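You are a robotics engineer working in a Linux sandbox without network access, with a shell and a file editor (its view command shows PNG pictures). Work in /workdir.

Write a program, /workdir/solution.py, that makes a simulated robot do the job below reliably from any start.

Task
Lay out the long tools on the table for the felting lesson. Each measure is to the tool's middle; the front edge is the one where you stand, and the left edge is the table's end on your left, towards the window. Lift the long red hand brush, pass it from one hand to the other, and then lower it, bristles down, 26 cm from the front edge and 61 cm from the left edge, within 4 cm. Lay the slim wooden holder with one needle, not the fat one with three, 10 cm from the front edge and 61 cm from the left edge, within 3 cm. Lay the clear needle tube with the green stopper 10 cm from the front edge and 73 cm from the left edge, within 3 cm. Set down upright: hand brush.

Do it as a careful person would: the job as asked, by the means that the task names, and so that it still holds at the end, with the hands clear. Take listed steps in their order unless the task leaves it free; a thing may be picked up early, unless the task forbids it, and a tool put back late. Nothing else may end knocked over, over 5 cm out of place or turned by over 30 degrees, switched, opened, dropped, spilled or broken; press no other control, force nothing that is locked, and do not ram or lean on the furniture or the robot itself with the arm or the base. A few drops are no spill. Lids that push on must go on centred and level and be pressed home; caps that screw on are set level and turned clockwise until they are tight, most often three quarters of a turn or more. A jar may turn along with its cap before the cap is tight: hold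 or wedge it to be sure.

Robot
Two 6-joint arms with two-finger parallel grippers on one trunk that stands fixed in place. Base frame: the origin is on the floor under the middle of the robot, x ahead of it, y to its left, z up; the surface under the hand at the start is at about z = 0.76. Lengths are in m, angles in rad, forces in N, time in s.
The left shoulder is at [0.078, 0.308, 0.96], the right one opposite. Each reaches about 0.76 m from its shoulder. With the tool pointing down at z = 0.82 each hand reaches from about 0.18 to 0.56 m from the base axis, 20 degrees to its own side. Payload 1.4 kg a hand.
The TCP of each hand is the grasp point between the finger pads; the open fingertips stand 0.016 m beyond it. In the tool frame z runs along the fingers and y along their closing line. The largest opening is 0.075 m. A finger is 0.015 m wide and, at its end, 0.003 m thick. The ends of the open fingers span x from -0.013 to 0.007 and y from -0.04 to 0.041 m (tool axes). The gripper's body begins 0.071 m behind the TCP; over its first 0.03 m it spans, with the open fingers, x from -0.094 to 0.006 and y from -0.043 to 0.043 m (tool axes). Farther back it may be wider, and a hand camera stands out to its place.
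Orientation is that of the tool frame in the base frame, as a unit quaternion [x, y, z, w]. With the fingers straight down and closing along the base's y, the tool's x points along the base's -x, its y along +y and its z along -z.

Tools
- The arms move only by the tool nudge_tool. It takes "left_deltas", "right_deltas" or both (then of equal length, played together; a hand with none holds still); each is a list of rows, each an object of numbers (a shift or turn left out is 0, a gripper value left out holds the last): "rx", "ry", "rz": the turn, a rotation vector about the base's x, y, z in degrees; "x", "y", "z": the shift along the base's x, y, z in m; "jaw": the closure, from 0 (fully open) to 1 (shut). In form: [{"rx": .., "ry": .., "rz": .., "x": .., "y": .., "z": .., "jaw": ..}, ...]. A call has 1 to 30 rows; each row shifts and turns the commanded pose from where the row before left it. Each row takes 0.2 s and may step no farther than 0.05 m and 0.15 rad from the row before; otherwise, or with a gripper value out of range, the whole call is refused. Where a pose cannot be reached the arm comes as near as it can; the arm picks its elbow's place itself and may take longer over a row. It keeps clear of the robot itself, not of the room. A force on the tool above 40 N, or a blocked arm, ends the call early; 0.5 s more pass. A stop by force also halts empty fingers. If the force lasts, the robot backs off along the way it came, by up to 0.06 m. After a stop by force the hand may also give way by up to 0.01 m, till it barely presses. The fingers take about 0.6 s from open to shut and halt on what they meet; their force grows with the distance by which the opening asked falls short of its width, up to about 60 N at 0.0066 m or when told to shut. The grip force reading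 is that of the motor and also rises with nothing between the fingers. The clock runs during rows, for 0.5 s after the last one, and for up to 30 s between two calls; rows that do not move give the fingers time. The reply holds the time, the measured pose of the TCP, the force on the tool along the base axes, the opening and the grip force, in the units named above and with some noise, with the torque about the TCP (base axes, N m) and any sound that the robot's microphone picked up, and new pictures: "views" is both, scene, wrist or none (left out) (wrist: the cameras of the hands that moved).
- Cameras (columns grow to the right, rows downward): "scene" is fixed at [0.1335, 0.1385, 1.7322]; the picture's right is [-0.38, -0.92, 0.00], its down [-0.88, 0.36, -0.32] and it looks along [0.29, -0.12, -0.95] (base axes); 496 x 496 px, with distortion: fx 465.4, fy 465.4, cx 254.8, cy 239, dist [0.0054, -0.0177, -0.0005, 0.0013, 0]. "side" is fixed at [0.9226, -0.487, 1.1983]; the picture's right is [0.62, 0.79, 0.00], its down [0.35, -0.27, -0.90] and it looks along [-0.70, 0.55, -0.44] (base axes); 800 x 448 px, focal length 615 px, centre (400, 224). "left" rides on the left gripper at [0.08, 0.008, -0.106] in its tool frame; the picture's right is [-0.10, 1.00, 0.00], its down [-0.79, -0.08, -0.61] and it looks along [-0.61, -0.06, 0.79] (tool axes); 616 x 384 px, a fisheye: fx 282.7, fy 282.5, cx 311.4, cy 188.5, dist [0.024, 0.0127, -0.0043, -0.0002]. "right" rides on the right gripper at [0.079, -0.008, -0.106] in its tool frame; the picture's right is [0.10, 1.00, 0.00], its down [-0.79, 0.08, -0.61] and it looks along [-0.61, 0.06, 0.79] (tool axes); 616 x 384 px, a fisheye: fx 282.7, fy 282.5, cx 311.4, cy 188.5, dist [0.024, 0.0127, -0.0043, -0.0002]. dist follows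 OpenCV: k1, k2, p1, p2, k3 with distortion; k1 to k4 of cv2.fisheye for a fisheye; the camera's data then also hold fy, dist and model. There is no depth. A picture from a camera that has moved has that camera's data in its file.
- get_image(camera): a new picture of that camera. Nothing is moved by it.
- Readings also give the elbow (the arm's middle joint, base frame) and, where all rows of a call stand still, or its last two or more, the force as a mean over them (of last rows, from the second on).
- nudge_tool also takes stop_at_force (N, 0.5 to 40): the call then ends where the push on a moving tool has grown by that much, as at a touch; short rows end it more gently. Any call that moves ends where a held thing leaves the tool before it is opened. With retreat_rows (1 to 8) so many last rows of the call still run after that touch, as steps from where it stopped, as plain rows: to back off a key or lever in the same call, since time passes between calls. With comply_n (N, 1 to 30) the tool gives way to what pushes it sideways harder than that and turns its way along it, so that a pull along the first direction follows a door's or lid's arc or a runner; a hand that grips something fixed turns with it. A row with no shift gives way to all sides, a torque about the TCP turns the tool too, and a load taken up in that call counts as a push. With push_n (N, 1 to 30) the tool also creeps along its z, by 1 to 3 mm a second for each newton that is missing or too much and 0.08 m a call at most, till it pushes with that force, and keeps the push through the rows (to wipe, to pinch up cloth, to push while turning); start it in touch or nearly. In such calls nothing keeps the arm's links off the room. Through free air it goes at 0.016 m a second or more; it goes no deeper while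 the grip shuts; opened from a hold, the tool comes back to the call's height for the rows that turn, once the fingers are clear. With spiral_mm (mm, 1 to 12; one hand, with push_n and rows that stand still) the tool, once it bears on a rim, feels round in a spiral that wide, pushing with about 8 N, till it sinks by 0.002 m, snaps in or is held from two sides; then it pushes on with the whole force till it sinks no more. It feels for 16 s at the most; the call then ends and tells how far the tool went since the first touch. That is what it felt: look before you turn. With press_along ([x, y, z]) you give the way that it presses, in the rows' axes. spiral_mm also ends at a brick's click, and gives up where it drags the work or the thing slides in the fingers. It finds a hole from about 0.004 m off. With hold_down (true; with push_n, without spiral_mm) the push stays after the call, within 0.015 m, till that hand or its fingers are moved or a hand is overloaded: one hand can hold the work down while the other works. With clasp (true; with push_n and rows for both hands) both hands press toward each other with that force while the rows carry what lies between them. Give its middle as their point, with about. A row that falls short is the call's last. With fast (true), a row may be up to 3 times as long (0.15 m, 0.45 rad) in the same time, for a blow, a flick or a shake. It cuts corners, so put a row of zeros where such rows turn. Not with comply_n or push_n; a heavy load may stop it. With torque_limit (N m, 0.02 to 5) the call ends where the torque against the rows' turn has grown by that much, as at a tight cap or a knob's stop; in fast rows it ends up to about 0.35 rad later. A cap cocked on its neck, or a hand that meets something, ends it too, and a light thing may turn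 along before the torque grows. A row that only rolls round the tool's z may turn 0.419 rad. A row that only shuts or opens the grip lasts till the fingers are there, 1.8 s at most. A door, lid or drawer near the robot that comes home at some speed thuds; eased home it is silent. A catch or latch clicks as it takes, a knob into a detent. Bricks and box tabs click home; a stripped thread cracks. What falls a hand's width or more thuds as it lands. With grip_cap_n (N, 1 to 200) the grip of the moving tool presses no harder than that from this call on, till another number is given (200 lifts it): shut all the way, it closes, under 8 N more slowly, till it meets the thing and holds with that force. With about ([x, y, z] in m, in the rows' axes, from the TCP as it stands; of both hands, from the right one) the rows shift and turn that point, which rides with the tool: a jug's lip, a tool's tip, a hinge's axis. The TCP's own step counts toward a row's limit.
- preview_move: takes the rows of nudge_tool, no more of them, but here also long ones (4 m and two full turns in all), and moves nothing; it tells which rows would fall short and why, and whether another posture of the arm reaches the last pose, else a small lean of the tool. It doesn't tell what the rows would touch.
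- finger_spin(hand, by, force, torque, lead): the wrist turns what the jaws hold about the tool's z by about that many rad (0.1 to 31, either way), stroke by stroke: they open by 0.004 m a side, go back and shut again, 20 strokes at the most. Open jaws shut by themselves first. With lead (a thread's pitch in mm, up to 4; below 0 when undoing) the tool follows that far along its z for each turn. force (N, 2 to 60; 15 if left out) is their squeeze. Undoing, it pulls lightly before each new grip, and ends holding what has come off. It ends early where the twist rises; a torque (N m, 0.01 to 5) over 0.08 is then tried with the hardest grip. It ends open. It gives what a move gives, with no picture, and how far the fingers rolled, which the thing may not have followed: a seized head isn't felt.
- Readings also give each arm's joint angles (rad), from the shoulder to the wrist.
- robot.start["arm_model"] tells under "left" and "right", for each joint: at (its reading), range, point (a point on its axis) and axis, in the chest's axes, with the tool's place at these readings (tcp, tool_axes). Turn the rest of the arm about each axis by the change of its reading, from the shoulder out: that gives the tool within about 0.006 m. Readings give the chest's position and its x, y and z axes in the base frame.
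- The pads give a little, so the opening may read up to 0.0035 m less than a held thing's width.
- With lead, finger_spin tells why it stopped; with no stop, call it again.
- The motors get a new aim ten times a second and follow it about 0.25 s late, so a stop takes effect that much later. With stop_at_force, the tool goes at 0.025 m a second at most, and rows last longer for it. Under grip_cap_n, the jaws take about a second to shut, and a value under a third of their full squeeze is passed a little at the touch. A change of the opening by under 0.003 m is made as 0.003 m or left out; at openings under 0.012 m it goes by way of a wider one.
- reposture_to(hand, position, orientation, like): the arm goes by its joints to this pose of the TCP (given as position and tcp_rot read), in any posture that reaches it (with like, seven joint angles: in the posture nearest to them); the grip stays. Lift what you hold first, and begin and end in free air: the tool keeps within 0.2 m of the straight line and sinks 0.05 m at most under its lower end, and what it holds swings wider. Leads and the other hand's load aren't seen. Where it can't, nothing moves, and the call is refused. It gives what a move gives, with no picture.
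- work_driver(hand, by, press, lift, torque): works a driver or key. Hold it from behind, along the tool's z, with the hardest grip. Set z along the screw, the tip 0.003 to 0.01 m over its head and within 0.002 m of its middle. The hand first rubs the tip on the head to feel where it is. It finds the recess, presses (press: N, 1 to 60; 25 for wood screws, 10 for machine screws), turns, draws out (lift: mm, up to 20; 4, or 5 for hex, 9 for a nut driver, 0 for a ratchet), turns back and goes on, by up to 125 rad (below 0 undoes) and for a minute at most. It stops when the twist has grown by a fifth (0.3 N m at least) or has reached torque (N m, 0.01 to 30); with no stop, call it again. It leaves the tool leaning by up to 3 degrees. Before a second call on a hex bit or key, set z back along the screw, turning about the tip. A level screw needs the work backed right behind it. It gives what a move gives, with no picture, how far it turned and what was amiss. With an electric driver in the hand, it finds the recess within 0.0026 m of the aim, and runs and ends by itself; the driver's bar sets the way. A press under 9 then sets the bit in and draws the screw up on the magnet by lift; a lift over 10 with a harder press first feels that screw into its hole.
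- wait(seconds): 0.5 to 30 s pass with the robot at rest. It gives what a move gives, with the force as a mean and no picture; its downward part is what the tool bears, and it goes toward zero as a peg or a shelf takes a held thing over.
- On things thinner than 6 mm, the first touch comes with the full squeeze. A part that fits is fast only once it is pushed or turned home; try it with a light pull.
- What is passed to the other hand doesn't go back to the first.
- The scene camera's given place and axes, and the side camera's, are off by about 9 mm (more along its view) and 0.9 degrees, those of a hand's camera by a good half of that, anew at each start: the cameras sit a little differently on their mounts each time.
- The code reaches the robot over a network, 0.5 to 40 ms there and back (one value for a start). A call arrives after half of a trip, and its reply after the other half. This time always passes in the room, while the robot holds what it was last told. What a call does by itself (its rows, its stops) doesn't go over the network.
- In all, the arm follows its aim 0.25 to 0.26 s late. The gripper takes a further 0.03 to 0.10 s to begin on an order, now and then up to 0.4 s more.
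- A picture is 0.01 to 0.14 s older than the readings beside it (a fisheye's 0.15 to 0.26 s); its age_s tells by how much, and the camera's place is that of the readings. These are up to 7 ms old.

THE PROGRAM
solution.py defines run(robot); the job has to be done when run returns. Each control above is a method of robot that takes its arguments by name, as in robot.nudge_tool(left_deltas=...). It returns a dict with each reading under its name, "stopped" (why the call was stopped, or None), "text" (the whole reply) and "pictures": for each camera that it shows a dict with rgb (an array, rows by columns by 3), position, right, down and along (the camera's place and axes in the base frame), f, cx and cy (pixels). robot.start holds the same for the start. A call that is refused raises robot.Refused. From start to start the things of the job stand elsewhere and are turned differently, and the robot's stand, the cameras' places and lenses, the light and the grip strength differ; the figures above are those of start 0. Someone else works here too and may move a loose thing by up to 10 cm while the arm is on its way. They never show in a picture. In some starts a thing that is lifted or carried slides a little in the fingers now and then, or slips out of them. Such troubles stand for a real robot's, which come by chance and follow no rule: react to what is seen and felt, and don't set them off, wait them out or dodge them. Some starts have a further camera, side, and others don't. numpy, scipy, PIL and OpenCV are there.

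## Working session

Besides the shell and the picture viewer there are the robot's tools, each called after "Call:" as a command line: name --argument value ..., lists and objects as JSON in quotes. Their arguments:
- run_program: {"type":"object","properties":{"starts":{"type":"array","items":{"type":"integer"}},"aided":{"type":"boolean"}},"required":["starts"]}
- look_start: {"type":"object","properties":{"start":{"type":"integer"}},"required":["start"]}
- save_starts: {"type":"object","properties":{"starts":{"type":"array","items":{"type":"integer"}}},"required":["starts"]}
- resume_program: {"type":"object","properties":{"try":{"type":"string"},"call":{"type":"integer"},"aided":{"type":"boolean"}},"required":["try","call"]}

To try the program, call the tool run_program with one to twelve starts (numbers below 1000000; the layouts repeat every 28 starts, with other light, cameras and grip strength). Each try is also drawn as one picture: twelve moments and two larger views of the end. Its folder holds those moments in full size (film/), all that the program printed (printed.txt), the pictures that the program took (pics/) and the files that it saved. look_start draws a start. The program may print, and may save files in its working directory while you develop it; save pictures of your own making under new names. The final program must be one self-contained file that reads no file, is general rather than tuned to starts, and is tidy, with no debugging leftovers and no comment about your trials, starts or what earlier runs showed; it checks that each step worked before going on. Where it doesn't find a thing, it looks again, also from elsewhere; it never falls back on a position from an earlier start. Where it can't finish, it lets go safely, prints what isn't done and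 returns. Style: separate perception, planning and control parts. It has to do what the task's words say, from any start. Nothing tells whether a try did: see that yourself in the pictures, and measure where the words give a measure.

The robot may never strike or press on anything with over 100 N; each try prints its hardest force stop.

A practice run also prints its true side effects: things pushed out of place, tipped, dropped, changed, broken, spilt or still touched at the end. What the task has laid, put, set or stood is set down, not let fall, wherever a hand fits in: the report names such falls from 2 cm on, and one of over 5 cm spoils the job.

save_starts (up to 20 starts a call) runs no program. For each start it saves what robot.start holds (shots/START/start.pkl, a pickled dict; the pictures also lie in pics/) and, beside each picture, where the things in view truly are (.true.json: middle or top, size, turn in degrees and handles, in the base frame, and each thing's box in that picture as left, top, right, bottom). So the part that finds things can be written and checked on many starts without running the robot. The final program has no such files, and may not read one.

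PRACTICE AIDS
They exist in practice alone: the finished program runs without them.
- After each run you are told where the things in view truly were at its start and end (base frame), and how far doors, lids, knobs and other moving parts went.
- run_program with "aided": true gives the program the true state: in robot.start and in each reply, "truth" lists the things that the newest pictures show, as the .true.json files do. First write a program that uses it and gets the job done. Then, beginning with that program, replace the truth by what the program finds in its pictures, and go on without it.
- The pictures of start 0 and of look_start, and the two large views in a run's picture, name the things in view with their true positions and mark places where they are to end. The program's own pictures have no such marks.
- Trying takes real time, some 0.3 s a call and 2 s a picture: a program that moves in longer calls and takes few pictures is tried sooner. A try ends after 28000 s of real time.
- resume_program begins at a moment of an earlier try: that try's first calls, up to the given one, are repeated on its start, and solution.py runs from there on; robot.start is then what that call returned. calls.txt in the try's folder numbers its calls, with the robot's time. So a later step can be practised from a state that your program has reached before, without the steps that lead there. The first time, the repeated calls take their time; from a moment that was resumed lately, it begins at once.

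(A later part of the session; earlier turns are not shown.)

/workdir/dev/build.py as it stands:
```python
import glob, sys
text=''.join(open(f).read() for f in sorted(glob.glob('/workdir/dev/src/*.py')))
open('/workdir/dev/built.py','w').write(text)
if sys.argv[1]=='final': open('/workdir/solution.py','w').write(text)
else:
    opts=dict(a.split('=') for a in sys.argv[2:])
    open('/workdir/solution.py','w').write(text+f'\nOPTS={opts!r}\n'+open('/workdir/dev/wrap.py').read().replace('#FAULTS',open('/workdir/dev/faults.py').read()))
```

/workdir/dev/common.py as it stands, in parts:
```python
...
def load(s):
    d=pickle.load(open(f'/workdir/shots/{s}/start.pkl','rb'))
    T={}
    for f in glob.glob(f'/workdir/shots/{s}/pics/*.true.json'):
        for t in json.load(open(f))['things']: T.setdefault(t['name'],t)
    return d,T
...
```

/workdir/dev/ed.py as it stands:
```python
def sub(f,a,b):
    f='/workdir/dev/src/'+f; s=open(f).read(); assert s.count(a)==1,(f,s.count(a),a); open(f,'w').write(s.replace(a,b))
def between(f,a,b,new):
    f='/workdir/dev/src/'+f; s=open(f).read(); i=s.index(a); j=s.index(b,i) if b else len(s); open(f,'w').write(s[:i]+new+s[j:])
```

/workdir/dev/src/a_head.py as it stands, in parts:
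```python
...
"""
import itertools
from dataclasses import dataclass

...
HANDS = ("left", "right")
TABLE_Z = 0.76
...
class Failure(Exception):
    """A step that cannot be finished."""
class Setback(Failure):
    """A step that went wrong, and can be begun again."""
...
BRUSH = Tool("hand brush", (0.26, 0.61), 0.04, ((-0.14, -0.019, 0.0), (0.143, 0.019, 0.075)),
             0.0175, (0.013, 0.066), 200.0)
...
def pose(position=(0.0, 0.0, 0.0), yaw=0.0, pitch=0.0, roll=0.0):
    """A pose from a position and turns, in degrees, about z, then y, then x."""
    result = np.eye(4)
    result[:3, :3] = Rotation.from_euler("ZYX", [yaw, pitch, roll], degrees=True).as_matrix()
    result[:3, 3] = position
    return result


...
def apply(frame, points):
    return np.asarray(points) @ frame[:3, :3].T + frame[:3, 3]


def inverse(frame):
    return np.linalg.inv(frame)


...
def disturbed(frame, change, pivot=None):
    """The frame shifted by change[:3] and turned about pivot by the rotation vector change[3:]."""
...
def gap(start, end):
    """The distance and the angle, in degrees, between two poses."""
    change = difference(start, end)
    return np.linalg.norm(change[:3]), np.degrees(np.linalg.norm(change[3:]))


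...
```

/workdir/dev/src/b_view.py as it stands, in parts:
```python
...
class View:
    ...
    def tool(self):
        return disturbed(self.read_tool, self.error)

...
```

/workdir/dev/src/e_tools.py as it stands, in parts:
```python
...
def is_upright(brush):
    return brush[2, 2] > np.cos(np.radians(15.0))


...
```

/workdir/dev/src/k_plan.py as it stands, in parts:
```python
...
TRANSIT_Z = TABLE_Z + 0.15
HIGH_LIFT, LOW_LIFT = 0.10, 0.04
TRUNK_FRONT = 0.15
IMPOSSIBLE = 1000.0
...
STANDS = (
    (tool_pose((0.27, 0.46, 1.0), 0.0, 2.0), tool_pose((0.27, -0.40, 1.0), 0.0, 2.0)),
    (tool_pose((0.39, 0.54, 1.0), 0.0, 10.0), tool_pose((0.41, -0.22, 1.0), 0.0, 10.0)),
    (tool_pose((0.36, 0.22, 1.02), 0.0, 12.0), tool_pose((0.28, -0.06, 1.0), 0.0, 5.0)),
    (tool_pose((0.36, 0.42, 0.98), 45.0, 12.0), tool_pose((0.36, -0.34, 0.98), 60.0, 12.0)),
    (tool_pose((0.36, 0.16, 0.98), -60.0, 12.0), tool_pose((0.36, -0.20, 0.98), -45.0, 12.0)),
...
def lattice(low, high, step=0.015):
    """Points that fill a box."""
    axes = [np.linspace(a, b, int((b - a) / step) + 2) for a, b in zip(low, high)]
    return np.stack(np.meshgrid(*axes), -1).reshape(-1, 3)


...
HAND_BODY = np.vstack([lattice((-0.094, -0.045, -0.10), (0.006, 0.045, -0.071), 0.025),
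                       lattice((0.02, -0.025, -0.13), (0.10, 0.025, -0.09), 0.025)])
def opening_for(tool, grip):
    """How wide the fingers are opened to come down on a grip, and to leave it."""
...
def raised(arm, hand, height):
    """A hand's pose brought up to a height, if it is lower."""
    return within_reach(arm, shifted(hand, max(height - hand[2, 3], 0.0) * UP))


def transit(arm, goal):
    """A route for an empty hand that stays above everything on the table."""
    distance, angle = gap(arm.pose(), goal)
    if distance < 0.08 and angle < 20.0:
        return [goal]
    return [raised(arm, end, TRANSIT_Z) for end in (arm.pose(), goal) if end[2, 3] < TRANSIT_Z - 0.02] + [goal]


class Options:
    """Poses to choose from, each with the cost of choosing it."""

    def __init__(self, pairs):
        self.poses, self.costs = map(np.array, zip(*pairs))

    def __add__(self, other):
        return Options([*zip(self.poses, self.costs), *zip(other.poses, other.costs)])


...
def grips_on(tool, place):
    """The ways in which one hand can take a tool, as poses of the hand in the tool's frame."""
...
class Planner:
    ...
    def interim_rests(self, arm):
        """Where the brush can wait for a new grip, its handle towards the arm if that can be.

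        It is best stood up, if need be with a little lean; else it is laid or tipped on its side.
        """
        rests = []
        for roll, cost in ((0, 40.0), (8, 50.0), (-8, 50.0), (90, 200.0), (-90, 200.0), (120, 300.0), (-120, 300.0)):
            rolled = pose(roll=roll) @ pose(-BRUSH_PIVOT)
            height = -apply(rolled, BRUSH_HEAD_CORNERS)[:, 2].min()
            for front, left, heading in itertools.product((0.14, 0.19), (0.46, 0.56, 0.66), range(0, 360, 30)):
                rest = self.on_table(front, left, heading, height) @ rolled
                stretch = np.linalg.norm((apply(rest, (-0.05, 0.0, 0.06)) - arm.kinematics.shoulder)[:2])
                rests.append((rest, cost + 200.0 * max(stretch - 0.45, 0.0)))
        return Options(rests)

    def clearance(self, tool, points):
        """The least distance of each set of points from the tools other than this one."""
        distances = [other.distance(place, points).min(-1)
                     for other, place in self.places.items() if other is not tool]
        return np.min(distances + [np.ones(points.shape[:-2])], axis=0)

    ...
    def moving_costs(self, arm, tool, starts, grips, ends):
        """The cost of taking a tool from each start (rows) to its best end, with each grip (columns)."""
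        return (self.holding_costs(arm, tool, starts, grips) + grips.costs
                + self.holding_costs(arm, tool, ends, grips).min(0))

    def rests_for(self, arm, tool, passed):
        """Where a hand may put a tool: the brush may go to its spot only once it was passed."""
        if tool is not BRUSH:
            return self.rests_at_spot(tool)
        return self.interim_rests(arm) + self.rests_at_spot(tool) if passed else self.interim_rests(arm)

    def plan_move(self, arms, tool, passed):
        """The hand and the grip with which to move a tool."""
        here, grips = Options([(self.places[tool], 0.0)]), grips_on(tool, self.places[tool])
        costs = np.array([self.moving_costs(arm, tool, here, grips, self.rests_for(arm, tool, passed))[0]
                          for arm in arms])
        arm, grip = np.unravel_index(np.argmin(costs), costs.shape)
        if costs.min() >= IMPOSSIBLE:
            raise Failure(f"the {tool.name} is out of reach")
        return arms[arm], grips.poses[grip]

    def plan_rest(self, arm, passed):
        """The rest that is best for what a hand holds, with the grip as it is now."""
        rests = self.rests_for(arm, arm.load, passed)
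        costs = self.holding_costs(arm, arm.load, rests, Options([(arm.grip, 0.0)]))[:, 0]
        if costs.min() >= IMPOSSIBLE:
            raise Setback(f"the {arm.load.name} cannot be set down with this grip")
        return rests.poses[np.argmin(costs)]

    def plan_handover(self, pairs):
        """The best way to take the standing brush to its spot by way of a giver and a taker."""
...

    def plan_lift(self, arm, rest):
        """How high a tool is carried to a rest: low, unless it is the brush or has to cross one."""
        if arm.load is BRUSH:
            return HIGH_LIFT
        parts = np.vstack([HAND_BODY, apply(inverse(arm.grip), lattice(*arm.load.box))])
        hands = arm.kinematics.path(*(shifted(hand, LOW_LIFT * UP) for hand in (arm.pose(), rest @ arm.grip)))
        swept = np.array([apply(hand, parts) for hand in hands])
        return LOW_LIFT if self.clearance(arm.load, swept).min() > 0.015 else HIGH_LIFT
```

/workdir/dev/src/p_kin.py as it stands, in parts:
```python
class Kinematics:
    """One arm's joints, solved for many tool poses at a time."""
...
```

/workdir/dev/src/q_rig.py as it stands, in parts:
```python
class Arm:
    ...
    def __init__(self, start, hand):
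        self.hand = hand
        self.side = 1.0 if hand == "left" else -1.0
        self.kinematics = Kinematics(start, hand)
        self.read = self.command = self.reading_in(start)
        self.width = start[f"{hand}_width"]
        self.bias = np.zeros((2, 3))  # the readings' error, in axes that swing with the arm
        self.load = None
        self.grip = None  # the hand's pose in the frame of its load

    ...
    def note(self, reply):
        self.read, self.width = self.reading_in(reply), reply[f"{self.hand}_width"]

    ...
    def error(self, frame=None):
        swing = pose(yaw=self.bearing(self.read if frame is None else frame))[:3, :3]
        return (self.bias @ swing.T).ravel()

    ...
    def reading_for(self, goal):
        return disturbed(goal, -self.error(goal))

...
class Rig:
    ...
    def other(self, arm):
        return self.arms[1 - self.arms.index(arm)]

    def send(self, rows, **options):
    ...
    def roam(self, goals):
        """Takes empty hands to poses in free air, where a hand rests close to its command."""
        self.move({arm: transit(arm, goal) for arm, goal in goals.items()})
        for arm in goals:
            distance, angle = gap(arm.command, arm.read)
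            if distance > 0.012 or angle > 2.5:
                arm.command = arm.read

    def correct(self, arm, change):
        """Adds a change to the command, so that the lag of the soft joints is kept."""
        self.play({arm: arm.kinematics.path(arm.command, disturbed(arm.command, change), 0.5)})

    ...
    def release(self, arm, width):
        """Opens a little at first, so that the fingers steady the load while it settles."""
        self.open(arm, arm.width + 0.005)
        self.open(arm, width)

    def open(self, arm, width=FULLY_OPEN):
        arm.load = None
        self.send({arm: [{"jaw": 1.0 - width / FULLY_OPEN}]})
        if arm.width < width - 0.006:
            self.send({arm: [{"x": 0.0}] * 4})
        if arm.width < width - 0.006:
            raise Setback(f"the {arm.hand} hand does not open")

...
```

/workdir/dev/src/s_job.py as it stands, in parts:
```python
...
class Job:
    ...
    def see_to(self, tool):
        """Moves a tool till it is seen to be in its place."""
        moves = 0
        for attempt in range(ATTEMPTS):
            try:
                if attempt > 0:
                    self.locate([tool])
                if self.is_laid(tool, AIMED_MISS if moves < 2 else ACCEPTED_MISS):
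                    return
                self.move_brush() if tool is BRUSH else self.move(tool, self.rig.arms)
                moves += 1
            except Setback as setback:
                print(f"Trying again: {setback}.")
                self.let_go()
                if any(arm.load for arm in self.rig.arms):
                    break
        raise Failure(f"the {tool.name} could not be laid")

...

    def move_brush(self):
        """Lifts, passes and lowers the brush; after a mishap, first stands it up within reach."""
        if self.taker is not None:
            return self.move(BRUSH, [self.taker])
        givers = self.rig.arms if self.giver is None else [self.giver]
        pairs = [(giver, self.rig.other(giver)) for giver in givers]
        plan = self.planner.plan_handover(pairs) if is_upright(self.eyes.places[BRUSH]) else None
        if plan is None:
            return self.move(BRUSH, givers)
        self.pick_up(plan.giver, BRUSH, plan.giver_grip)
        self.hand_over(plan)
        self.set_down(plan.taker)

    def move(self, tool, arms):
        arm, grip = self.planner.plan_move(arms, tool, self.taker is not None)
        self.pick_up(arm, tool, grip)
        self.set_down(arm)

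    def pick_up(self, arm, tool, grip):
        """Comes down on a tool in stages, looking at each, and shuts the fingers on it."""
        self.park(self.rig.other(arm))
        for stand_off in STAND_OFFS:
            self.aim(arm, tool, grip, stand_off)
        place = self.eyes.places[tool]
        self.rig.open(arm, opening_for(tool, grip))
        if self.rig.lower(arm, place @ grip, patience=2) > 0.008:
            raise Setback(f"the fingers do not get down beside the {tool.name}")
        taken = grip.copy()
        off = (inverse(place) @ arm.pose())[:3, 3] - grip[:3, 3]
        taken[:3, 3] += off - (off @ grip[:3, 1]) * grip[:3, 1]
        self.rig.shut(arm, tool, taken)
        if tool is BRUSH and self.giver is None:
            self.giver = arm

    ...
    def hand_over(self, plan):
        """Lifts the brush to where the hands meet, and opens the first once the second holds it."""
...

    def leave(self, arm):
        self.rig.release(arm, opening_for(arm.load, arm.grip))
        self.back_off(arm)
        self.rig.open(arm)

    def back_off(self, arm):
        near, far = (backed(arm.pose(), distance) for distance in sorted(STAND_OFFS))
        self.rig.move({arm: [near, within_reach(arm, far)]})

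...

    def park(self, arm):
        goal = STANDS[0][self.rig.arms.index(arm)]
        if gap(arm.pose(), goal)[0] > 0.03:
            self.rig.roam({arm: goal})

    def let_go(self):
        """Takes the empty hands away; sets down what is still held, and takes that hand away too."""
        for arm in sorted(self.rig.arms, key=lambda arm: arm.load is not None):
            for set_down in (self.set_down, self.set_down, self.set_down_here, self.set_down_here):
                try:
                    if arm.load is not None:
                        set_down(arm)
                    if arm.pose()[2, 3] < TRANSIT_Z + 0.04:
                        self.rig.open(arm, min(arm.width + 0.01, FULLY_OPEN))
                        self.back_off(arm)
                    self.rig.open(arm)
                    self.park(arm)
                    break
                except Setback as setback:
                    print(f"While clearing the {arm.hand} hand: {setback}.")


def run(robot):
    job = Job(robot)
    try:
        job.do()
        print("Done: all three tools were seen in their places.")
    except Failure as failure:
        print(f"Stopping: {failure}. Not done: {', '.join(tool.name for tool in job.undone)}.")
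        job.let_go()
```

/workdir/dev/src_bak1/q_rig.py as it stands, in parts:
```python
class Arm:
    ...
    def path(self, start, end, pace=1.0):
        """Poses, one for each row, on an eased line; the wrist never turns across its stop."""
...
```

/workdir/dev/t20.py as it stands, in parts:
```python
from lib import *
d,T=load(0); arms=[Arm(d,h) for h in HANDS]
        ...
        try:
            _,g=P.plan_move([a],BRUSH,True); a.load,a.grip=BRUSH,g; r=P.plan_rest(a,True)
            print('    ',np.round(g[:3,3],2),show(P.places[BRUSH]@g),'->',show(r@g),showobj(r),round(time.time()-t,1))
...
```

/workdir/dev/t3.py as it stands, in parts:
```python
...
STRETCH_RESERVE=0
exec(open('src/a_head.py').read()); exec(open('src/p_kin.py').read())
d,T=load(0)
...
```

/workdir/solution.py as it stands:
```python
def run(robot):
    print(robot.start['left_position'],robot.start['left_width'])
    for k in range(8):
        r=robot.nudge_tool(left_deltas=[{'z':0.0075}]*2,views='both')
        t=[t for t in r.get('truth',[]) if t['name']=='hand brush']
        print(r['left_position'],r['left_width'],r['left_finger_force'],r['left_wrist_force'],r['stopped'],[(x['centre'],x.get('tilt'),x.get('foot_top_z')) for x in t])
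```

```bash
cd /workdir/dev; python - <<'E'
from ed import *
between('k_plan.py','def transit(arm, goal):','class Options','''def is_level(hand):
    return hand[2, 2] > -0.6


def transit(arm, goal):
    """A route for an empty hand that stays above everything on the table."""
    start = arm.pose()
    distance, angle = gap(start, goal)
    if distance < 0.08 and angle < 20.0:
        return [goal]
    height = TRANSIT_Z + (0.1 if is_level(start) else 0.0)
    return [raised(arm, end, height) for end in (start, goal) if end[2, 3] < height - 0.02] + [goal]


''')
between('k_plan.py','    def plan_lift(self, arm, rest):',None,'') if 0 else None
s=open('src/k_plan.py').read()
i=s.index('    def plan_lift(self, arm, rest):')
s=s[:i]+'''    def plan_lift(self, arm, rest):
        """The least height above its rest at which a tool is carried clear of the table and the others."""
        parts = np.vstack([HAND_BODY, apply(inverse(arm.grip), lattice(*arm.load.box))])
        goal = rest @ arm.grip
        for lift in [lift for lift in LIFTS if arm.load is not BRUSH or lift >= HIGH_LIFT]:
            ends = [arm.reading_for(raised(arm, end, goal[2, 3] + lift)) for end in (arm.pose(), goal)]
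            swept = np.array([apply(disturbed(hand, arm.error(hand)), parts)
                              for hand in arm.kinematics.path(*ends)])
            if self.clearance(arm.load, swept).min() > 0.015 and swept[..., 2].min() > TABLE_Z + lift / 3:
                break
        return lift

'''
s=s.replace('HIGH_LIFT, LOW_LIFT = 0.10, 0.04\n','LOW_LIFT, HIGH_LIFT = 0.04, 0.10\nLIFTS = (LOW_LIFT, HIGH_LIFT, 0.14)\n')
s=s.replace('(8, 50.0), (-8, 50.0)','(4, 50.0), (-4, 50.0)')
open('src/k_plan.py','w').write(s)
sub('q_rig.py','''    def correct(self, arm, change):''','''    def withdraw(self, arm, goal):
        """Frees an empty hand that cannot go the planned way: straight up, and then by its joints."""
        for _ in range(6):
            with contextlib.suppress(Setback):
                self.send({arm: [{"z": 0.025}]})
        try:
            arm.note(self.robot.reposture_to(hand=arm.hand, position=goal[:3, 3].tolist(),
                                             orientation=Rotation.from_matrix(goal[:3, :3]).as_quat().tolist(),
                                             like=arm.first_angles))
        except self.robot.Refused as refusal:
            raise Setback(f"a move was refused: {refusal}") from refusal
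        finally:
            arm.command = arm.read

    def correct(self, arm, change):''')
sub('q_rig.py','''        self.width = start[f"{hand}_width"]
''','''        self.width = start[f"{hand}_width"]
        self.first_angles = [float(angle) for angle in start[f"{hand}_joint angles"]]
''')
sub('a_head.py','import itertools\n','import contextlib\nimport itertools\n')
between('s_job.py','    def leave(self, arm):','    def back_off','''    def leave(self, arm):
        self.rig.release(arm, opening_for(arm.load, arm.grip))
        self.back_off(arm)
        self.rig.open(arm)
        if is_level(arm.pose()):
            self.park(arm)

''')
between('s_job.py','    def park(self, arm):','def run(','''    def park(self, arm):
        if gap(arm.pose(), arm.berth)[0] > 0.03:
            self.rig.roam({arm: arm.berth})

    def let_go(self):
        """Takes the empty hands away; sets down what is still held, and takes that hand away too."""
        for arm in sorted(self.rig.arms, key=lambda arm: arm.load is not None):
            for set_down in (self.set_down, self.set_down, self.set_down_here, self.set_down_here):
                if arm.load is not None:
                    self.attempt(set_down, arm)
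            if arm.load is None and not self.attempt(self.clear, arm):
                self.attempt(self.rig.withdraw, arm)

    def clear(self, arm):
        if arm.pose()[2, 3] < TRANSIT_Z + 0.04:
            self.rig.open(arm, min(arm.width + 0.01, FULLY_OPEN))
            self.back_off(arm)
        self.rig.open(arm)
        self.park(arm)

    @staticmethod
    def attempt(step, arm):
        """Tells whether a step with a hand went well."""
        try:
            step(arm)
        except Setback as setback:
            print(f"While clearing the {arm.hand} hand: {setback}.")
            return False
        return True


''')
sub('q_rig.py','def withdraw(self, arm, goal):','def withdraw(self, arm):')
sub('q_rig.py','''            arm.note(self.robot.reposture_to(hand=arm.hand, position=goal[:3, 3].tolist(),
                                             orientation=Rotation.from_matrix(goal[:3, :3]).as_quat().tolist(),
                                             like=arm.first_angles))
''','''            arm.note(self.robot.reposture_to(
                hand=arm.hand, position=arm.berth[:3, 3].tolist(), like=arm.first_angles,
                orientation=Rotation.from_matrix(arm.berth[:3, :3]).as_quat().tolist()))
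''')
sub('q_rig.py','''        self.kinematics = Kinematics(start, hand)
''','''        self.berth = STANDS[0][HANDS.index(hand)]
        self.kinematics = Kinematics(start, hand)
''')
between('s_job.py','    def move_brush(self):','    def pick_up','''    def move_brush(self):
        """Lifts, passes and lowers the brush; after a mishap, first stands it up within reach."""
        if self.taker is None and is_upright(self.eyes.places[BRUSH]):
            givers = self.rig.arms if self.giver is None else [self.giver]
            plan = self.planner.plan_handover([(giver, self.rig.other(giver)) for giver in givers])
            if plan is not None:
                self.pick_up(plan.giver, BRUSH, plan.giver_grip)
                self.hand_over(plan)
                self.set_down(plan.taker)
                return
        self.move(BRUSH, self.taker or self.giver)

    def move(self, tool, owner=None):
        """Moves a tool with one hand: with the one whose turn it is, if that reaches it."""
        arm, grip = self.planner.plan_move(self.rig.arms, tool, owner, self.taker)
        if tool is BRUSH and arm is not self.taker:
            self.taker = None
        self.pick_up(arm, tool, grip)
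        self.set_down(arm)

''')
sub('s_job.py','self.move(tool, self.rig.arms)','self.move(tool)')
between('k_plan.py','    def plan_move(','    def plan_rest','''    def plan_move(self, arms, tool, owner, taker):
        """The hand and the grip with which to move a tool. The owner, if any, has the first call."""
        here, grips = Options([(self.places[tool], 0.0)]), grips_on(tool, self.places[tool])
        costs = np.array([self.moving_costs(arm, tool, here, grips, self.rests_for(arm, tool, arm is taker))[0]
                          + (0.0 if owner in (None, arm) else IMPOSSIBLE / 2) for arm in arms])
        arm, grip = np.unravel_index(np.argmin(costs), costs.shape)
        if costs.min() >= IMPOSSIBLE:
            raise Failure(f"the {tool.name} is out of reach")
        return arms[arm], grips.poses[grip]

''')
E
cat t14.py; sed -i 's/P.plan_move(\[a\],BRUSH,True)/P.plan_move([a],BRUSH,a,a)/' t20.py; python - <<'E'
import pickle
d=pickle.load(open('/workdir/shots/0/start.pkl','rb')); print(d['left_joint angles'])
E
```

```text
from lib import *
for s in range(28):
    d,T=load(s); c=T['craft table']['top']; C=pose((c[0]-0.49,c[1]+0.76,0.76))
    b=T['hand brush']; places={BRUSH:pose((*b['centre'][:2],0.76),b['yaw']),HOLDER:pose(T['slim wooden needle holder']['centre'],-90),TUBE:pose(T['spare needle tube']['centre'],0)}
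    arms=[Arm(d,h) for h in HANDS]; P=Planner(C,places); t=time.time()
    p=P.plan_handover([arms,arms[::-1]])
    if p is None: print(s,'NONE'); continue
    p.taker.load,p.taker.grip=BRUSH,p.taker_grip; r=P.plan_rest(p.taker,P.rests_at_spot(BRUSH))
    print(s,p.giver.hand,'head' if p.giver_grip[0,3]>0 else 'handle',show(places[BRUSH]@p.giver_grip),'meet',showobj(p.meeting),'rest',show(r@p.taker_grip),round(r[0,3]-C[0,3],3),round(time.time()-t,1))
    places[BRUSH]=r
    for tool in (HOLDER,TUBE):
        t=time.time(); a,g=P.plan_move(arms,tool,P.rests_at_spot(tool)); a.load,a.grip=tool,g; r=P.plan_rest(a,P.rests_at_spot(tool)); a.read=places[tool]@g
        if s<6 or s in(11,26): print('     ',tool.name,a.hand,show(places[tool]@g),'->',show(r@g),showobj(r),P.plan_lift(a,r),round(time.time()-t,1))
        places[tool]=r
for st in STANDS: print([np.round(a.kinematics.room([p]),2) for a,p in zip(arms,st)])
[-0.415, 0.106, 0.0, 1.831, 1.201, 1.583, -0.412]
```

```bash
cd /workdir/dev; sed -i 's/P.plan_rest(p.taker,P.rests_at_spot(BRUSH))/P.plan_rest(p.taker,True)/; s/P.plan_move(arms,tool,P.rests_at_spot(tool))/P.plan_move(arms,tool,None,None)/; s/P.plan_rest(a,P.rests_at_spot(tool))/P.plan_rest(a,True)/' t14.py; export OMP_NUM_THREADS=1; (python t14.py > o1.txt &) ; python t20.py > o2.txt; cut -c1-190 o1.txt | head -24; grep -c NONE o1.txt; tail -5 o1.txt; cut -c1-190 o2.txt | head -70
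```

```text
0
-- left [ 0.505 -0.013  0.778] y112.6 p0.0 r90.0
     [0.   0.   0.03] [0.529 0.003 0.783] h-67 l34 b-0 -> [0.407 0.205 0.783] h-90 l34 b0 [0.378 0.2   0.778] y90.0 p0.0 r90.0 1.7
     [-0.04  0.    0.06] [0.439 0.16  0.781] h90 l10 b0 -> [0.39  0.002 0.822] h0 l10 b-86 [0.43  0.004 0.761] y0.0 p0.0 r4.0 1.6
     [-0.06  0.    0.06] [0.375 0.    0.824] h-0 l20 b0 -> [0.531 0.102 0.824] h-70 l20 b0 [0.55 0.05 0.76] y-70.0 p0.0 r0.0 0.8
-- right [ 0.533 -0.019  0.778] y-80.9 p-0.0 r-90.0
     the hand brush is out of reach
-- left [0.447 0.058 0.822] y85.9 p2.3 r150.0
     [0.04 0.   0.02] [0.46  0.102 0.803] h-93 l25 b30 -> [0.335 0.128 0.795] h-0 l22 b-60 [0.38  0.145 0.805] y180.0 p0.0 r-120.0 0.8
     [-0.04 -0.    0.06] [0.42  0.091 0.781] h-0 l10 b0 -> [0.42  0.002 0.822] h-0 l10 b-86 [0.38  0.004 0.761] y180.0 p0.0 r-4.0 1.5
     [0.08 0.   0.05] [0.305 0.    0.813] h-0 l20 b0 -> [0.5   0.125 0.813] h-90 l20 b0 [0.5  0.05 0.76] y90.0 p0.0 r0.0 0.8
-- right [ 0.48  -0.001  0.778] y-97.3 p0.0 r90.0
     [-0.04  0.    0.06] [0.424 0.047 0.781] h83 l10 b0 -> [ 0.42  -0.002  0.822] h-0 l10 b86 [ 0.38  -0.004  0.761] y180.0 p0.0 r4.0 1.6
     [0.08 0.   0.05] [0.305 0.    0.813] h-0 l20 b0 -> [ 0.487 -0.024  0.813] h80 l20 b0 [0.5  0.05 0.76] y-100.0 p0.0 r0.0 0.8
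-- left [0.455 0.052 0.778] y-57.6 p-0.0 r-90.0
     [-0.04 -0.    0.06] [0.486 0.119 0.781] h-58 l10 b0 -> [0.508 0.133 0.822] h-60 l10 b86 [0.527 0.098 0.761] y-60.0 p-0.0 r-4.0 1.6
     [-0.06  0.    0.06] [0.503 0.148 0.824] h-60 l36 b-0 -> [0.581 0.102 0.824] h-70 l36 b0 [0.6  0.05 0.76] y-70.0 p0.0 r0.0 0.8
-- right [0.478 0.081 0.822] y85.6 p2.3 r150.0
     [0.04 0.   0.02] [0.492 0.124 0.803] h87 l19 b-30 -> [ 0.425 -0.028  0.795] h-0 l22 b60 [ 0.38  -0.045  0.805] y0.0 p0.0 r-120.0 1.0
     [-0.04 -0.    0.06] [0.34  0.009 0.781] h-0 l10 b0 -> [ 0.39  -0.002  0.822] h-0 l10 b86 [ 0.43  -0.004  0.761] y0.0 p0.0 r-4.0 1.6
     [-0.06  0.    0.06] [0.375 0.    0.824] h-0 l20 b0 -> [ 0.49  -0.004  0.824] h80 l20 b0 [0.5  0.05 0.76] y80.0 p0.0 r0.0 0.8
-- left [0.515 0.148 0.778] y-37.1 p0.0 r90.0
     [-0.04  0.    0.06] [0.447 0.123 0.781] h-37 l22 b0 -> [0.49  0.002 0.822] h0 l22 b-86 [0.53  0.004 0.761] y0.0 p0.0 r4.0 1.5
     [-0.06  0.    0.06] [0.475 0.    0.824] h-0 l36 b0 -> [0.581 0.102 0.824] h-70 l36 b0 [0.6  0.05 0.76] y-70.0 p0.0 r0.0 0.7
-- right [0.576 0.078 0.778] y106.2 p0.0 r-90.0
     the hand brush is out of reach
-- left [0.515 0.045 0.822] y-87.3 p2.3 r150.0
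     the hand brush is out of reach
-- right [ 0.401 -0.008  0.778] y66.4 p0.0 r90.0
     [-0.04  0.    0.06] [ 0.441 -0.069  0.781] h66 l10 b-0 -> [0.428 0.11  0.822] h90 l10 b-86 [0.426 0.15  0.761] y90.0 p0.0 r4.0 1.3
     [-0.06  0.    0.06] [0.43  0.095 0.824] h90 l28 b0 -> [ 0.5   -0.055  0.824] h90 l28 b0 [0.5  0.   0.76] y90.0 p0.0 r0.0 0.7
-- left [0.436 0.067 0.778] y-75.2 p0.0 r-90.0
     [-0.04 -0.    0.06] [0.485 0.121 0.781] h-75 l22 b0 -> [0.458 0.033 0.822] h-60 l22 b86 [ 0.477 -0.002  0.761] y-60.0 p-0.0 r-4.0 1.4
     [-0.06  0.    0.06] [0.452 0.048 0.824] h-60 l20 b0 -> [0.531 0.102 0.824] h-70 l20 b0 [0.55 0.05 0.76] y-70.0 p0.0 r0.0 0.7
-- right [0.453 0.007 0.822] y108.3 p2.3 r150.0
     [0.04 0.   0.02] [0.448 0.052 0.803] h110 l19 b-30 -> [ 0.425 -0.028  0.795] h-0 l22 b60 [ 0.38  -0.045  0.805] y0.0 p0.0 r-120.0 0.9
     [-0.04 -0.    0.06] [0.34  0.009 0.781] h-0 l10 b0 -> [ 0.39  -0.002  0.822] h-0 l10 b86 [ 0.43  -0.004  0.761] y0.0 p0.0 r-4.0 1.5
     [-0.06  0.    0.06] [0.375 0.    0.824] h-0 l20 b0 -> [ 0.49  -0.004  0.824] h80 l20 b0 [0.5  0.05 0.76] y80.0 p0.0 r0.0 0.7
-- left [0.37  0.093 0.778] y89.5 p0.0 r90.0
     [-0.04  0.    0.06] [0.431 0.053 0.781] h-91 l22 b0 -> [0.448 0.064 0.822] h-60 l22 b86 [0.427 0.098 0.761] y120.0 p0.0 r4.0 1.5
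     [0.08 0.   0.05] [0.392 0.165 0.813] h-60 l20 b0 -> [0.537 0.124 0.813] h-80 l20 b0 [0.55 0.05 0.76] y100.0 p0.0 r0.0 0.7
-- right [ 0.449 -0.015  0.778] y-83.2 p0.0 r-90.0
     [-0.04 -0.    0.06] [0.505 0.032 0.781] h97 l34 b0 -> [0.498 0.036 0.822] h60 l34 b-86 [0.477 0.002 0.761] y-120.0 p0.0 r-4.0 1.5
     [0.08 0.   0.05] [ 0.442 -0.065  0.813] h60 l36 b0 -> [ 0.574 -0.02   0.813] h70 l36 b0 [0.6  0.05 0.76] y-110.0 p0.0 r0.0 0.7
-- left [ 0.511 -0.025  0.822] y-84.1 p2.3 r150.0
     the hand brush is out of reach
-- right [ 0.46  -0.068  0.778] y120.6 p0.0 r90.0
     [0.   0.   0.03] [ 0.482 -0.049  0.783] h-59 l22 b0 -> [ 0.358 -0.057  0.783] h-60 l22 b0 [ 0.335 -0.076  0.778] y120.0 p0.0 r90.0 1.5
     [-0.08  0.    0.06] [ 0.425 -0.11   0.781] h-60 l22 b0 -> [ 0.455 -0.052  0.822] h-0 l22 b86 [ 0.38  -0.054  0.761] y180.0 p0.0 r4.0 1.3
     [0.08 0.   0.05] [ 0.305 -0.05   0.813] h-0 l20 b0 -> [ 0.5   -0.075  0.813] h90 l20 b0 [0.5  0.   0.76] y-90.0 p0.0 r0.0 0.7
-- left [0.521 0.031 0.778] y112.4 p-0.0 r-90.0
     [-0.08 -0.    0.06] [ 0.494 -0.062  0.781] h-68 l34 b0 -> [0.505 0.152 0.822] h-0 l34 b-86 [0.43  0.154 0.761] y180.0 p0.0 r-4.0 1.4
     [0.08 0.   0.05] [0.355 0.15  0.813] h-0 l20 b0 -> [0.524 0.07  0.813] h-70 l20 b0 [0.55 0.   0.76] y110.0 p0.0 r0.0 0.7
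-- right [0.459 0.103 0.822] y78.9 p2.3 r150.0
     [0.04 0.   0.02] [0.477 0.145 0.803] h80 l31 b-30 -> [ 0.425 -0.028  0.795] h-0 l34 b60 [ 0.38  -0.045  0.805] y0.0 p0.0 r-120.0 0.9
     [-0.04 -0.    0.06] [0.34  0.009 0.781] h-0 l10 b0 -> [ 0.39  -0.002  0.822] h-0 l10 b86 [ 0.43  -0.004  0.761] y0.0 p0.0 r-4.0 1.4
     [-0.06  0.    0.06] [0.375 0.    0.824] h-0 l20 b0 -> [ 0.49  -0.004  0.824] h80 l20 b0 [0.5  0.05 0.76] y80.0 p0.0 r0.0 0.7
-- left [ 0.427 -0.004  0.778] y112.1 p0.0 r90.0
     [-0.04  0.    0.06] [ 0.499 -0.018  0.781] h-68 l22 b-0 -> [0.448 0.064 0.822] h-60 l22 b86 [0.427 0.098 0.761] y120.0 p0.0 r4.0 1.4
     [0.08 0.   0.05] [0.392 0.165 0.813] h-60 l20 b0 -> [0.5   0.125 0.813] h-90 l20 b0 [0.5  0.05 0.76] y90.0 p0.0 r0.0 0.7
-- right [ 0.536 -0.005  0.778] y101.1 p0.0 r-90.0
     [-0.04 -0.    0.06] [ 0.484 -0.056  0.781] h101 l22 b0 -> [ 0.49  -0.052  0.822] h-0 l22 b86 [ 0.53  -0.054  0.761] y0.0 p0.0 r-4.0 1.4
     [-0.06  0.    0.06] [ 0.475 -0.05   0.824] h-0 l36 b0 -> [ 0.581 -0.052  0.824] h70 l36 b0 [0.6  0.   0.76] y70.0 p0.0 r0.0 0.7
-- left [ 0.361 -0.008  0.822] y83.5 p2.3 r150.0
     [0.04 0.   0.02] [0.376 0.035 0.803] h-95 l25 b30 -> [0.335 0.078 0.795] h-0 l22 b-60 [0.38  0.095 0.805] y180.0 p0.0 r-120.0 0.9
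     [-0.08 -0.    0.06] [0.455 0.041 0.781] h-0 l34 b0 -> [0.505 0.152 0.822] h-0 l34 b-86 [0.43  0.154 0.761] y180.0 p0.0 r-4.0 1.5
     [0.08 0.   0.05] [0.355 0.15  0.813] h-0 l20 b0 -> [0.5   0.075 0.813] h-90 l20 b0 [0.5  0.   0.76] y90.0 p0.0 r0.0 0.7
-- right [0.428 0.067 0.778] y-89.2 p0.0 r90.0
     [-0.04  0.    0.06] [0.366 0.106 0.781] h91 l10 b0 -> [ 0.42  -0.002  0.822] h-0 l10 b86 [ 0.38  -0.004  0.761] y180.0 p0.0 r4.0 1.4
     [0.08 0.   0.05] [0.305 0.    0.813] h-0 l20 b0 -> [ 0.487 -0.024  0.813] h80 l20 b0 [0.5  0.05 0.76] y-100.0 p0.0 r0.0 0.7
-- left [ 0.51  -0.011  0.778] y86.9 p-0.0 r-90.0
```

```bash
cd /workdir/dev; sleep 20; cut -c1-190 o1.txt | head -24; grep -c NONE o1.txt; tail -5 o1.txt; python build.py dev fault=giver,taker only=0
```

```text
0 left handle [0.438 0.19  0.824] h-52 l22 b0 meet [0.47 0.05 0.86] y-90.0 p0.0 r0.0 rest [ 0.537 -0.074  0.813] h80 l29 b0 0.26 0.8
      slim needle holder right [ 0.38  -0.257  0.777] h-90 l10 b0 -> [0.387 0.    0.777] h-0 l10 b0 [0.39  0.    0.766] y0.0 p0.0 r0.0 0.1 1.0
      needle tube right [ 0.473 -0.25   0.777] h-0 l10 b0 -> [ 0.387 -0.12   0.777] h-0 l10 b0 [ 0.39  -0.12   0.769] y0.0 p0.0 r0.0 0.04 1.0
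1 right handle [ 0.453 -0.033  0.824] h91 l22 b0 meet [ 0.47 -0.05  0.86] y90.0 p0.0 r0.0 rest [0.537 0.074 0.813] h-80 l29 b0 0.26 0.9
      slim needle holder right [ 0.38  -0.257  0.777] h-90 l10 b0 -> [0.387 0.    0.777] h-0 l10 b0 [0.39  0.    0.766] y0.0 p0.0 r0.0 0.04 1.4
      needle tube right [ 0.473 -0.251  0.777] h-0 l10 b0 -> [ 0.387 -0.12   0.777] h-0 l10 b0 [ 0.39  -0.12   0.769] y0.0 p0.0 r0.0 0.04 1.4
2 right head [0.491 0.065 0.813] h-4 l36 b0 meet [0.48 0.05 0.86] y-90.0 p0.0 r0.0 rest [0.581 0.102 0.824] h-70 l36 b0 0.26 0.9
      slim needle holder right [ 0.43  -0.207  0.777] h-90 l17 b0 -> [0.437 0.05  0.777] h-0 l17 b0 [0.44  0.05  0.766] y0.0 p0.0 r0.0 0.04 1.5
      needle tube right [ 0.523 -0.201  0.777] h-0 l10 b0 -> [ 0.437 -0.07   0.777] h-0 l10 b0 [ 0.44  -0.07   0.769] y0.0 p0.0 r0.0 0.04 1.5
3 right handle [0.352 0.06  0.824] h69 l22 b0 meet [0.42 0.05 0.86] y90.0 p0.0 r0.0 rest [0.5   0.175 0.813] h-90 l22 b0 0.26 0.9
      slim needle holder left [ 0.33  -0.157  0.777] h-90 l24 b0 -> [0.337 0.1   0.777] h-0 l24 b0 [0.34  0.1   0.766] y0.0 p0.0 r0.0 0.04 1.4
      needle tube right [ 0.423 -0.151  0.777] h-0 l10 b0 -> [ 0.337 -0.02   0.777] h-0 l10 b0 [ 0.34  -0.02   0.769] y0.0 p0.0 r0.0 0.04 1.4
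4 right handle [0.442 0.088 0.824] h71 l29 b0 meet [0.48 0.   0.86] y90.0 p0.0 r0.0 rest [0.574 0.12  0.813] h-70 l29 b0 0.26 0.9
      slim needle holder right [ 0.43  -0.207  0.777] h-90 l17 b0 -> [0.437 0.05  0.777] h-0 l17 b0 [0.44  0.05  0.766] y0.0 p0.0 r0.0 0.04 1.4
      needle tube right [ 0.523 -0.201  0.777] h-0 l10 b0 -> [ 0.437 -0.07   0.777] h-0 l10 b0 [ 0.44  -0.07   0.769] y0.0 p0.0 r0.0 0.04 1.4
5 right handle [ 0.345 -0.093  0.824] h46 l22 b0 meet [ 0.47 -0.05  0.86] y90.0 p0.0 r0.0 rest [0.537 0.074 0.813] h-80 l29 b0 0.26 0.9
      slim needle holder right [ 0.38  -0.257  0.777] h-90 l10 b0 -> [0.387 0.    0.777] h-0 l10 b0 [0.39  0.    0.766] y0.0 p0.0 r0.0 0.04 1.4
      needle tube right [ 0.473 -0.251  0.777] h-0 l10 b0 -> [ 0.387 -0.12   0.777] h-0 l10 b0 [ 0.39  -0.12   0.769] y0.0 p0.0 r0.0 0.04 1.3
6 right handle [0.421 0.013 0.824] h34 l29 b0 meet [0.47 0.   0.86] y90.0 p0.0 r0.0 rest [0.537 0.124 0.813] h-80 l22 b0 0.26 0.8
7 left handle [0.361 0.306 0.824] h-36 l22 b0 meet [0.42 0.05 0.86] y-90.0 p0.0 r0.0 rest [ 0.5   -0.025  0.813] h90 l22 b0 0.26 0.8
8 left head [0.429 0.253 0.813] h-63 l22 b0 meet [0.47 0.05 0.86] y90.0 p0.0 r0.0 rest [ 0.54  -0.004  0.824] h80 l36 b0 0.26 0.9
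9 right handle [0.498 0.047 0.824] h69 l29 b0 meet [0.47 0.   0.86] y90.0 p0.0 r0.0 rest [0.537 0.074 0.813] h-80 l22 b0 0.26 0.9
10 right handle [0.337 0.076 0.824] h3 l36 b0 meet [0.47 0.05 0.86] y90.0 p0.0 r0.0 rest [0.537 0.174 0.813] h-80 l22 b0 0.26 0.7
11 left handle [0.493 0.25  0.824] h-54 l22 b0 meet [0.48 0.05 0.86] y-90.0 p0.0 r0.0 rest [ 0.574 -0.07   0.813] h70 l36 b0 0.26 0.9
0
[array([0.16]), array([0.17])]
[array([0.09]), array([0.23])]
[array([0.24]), array([0.15])]
[array([0.38]), array([0.28])]
[array([0.36]), array([0.29])]
```

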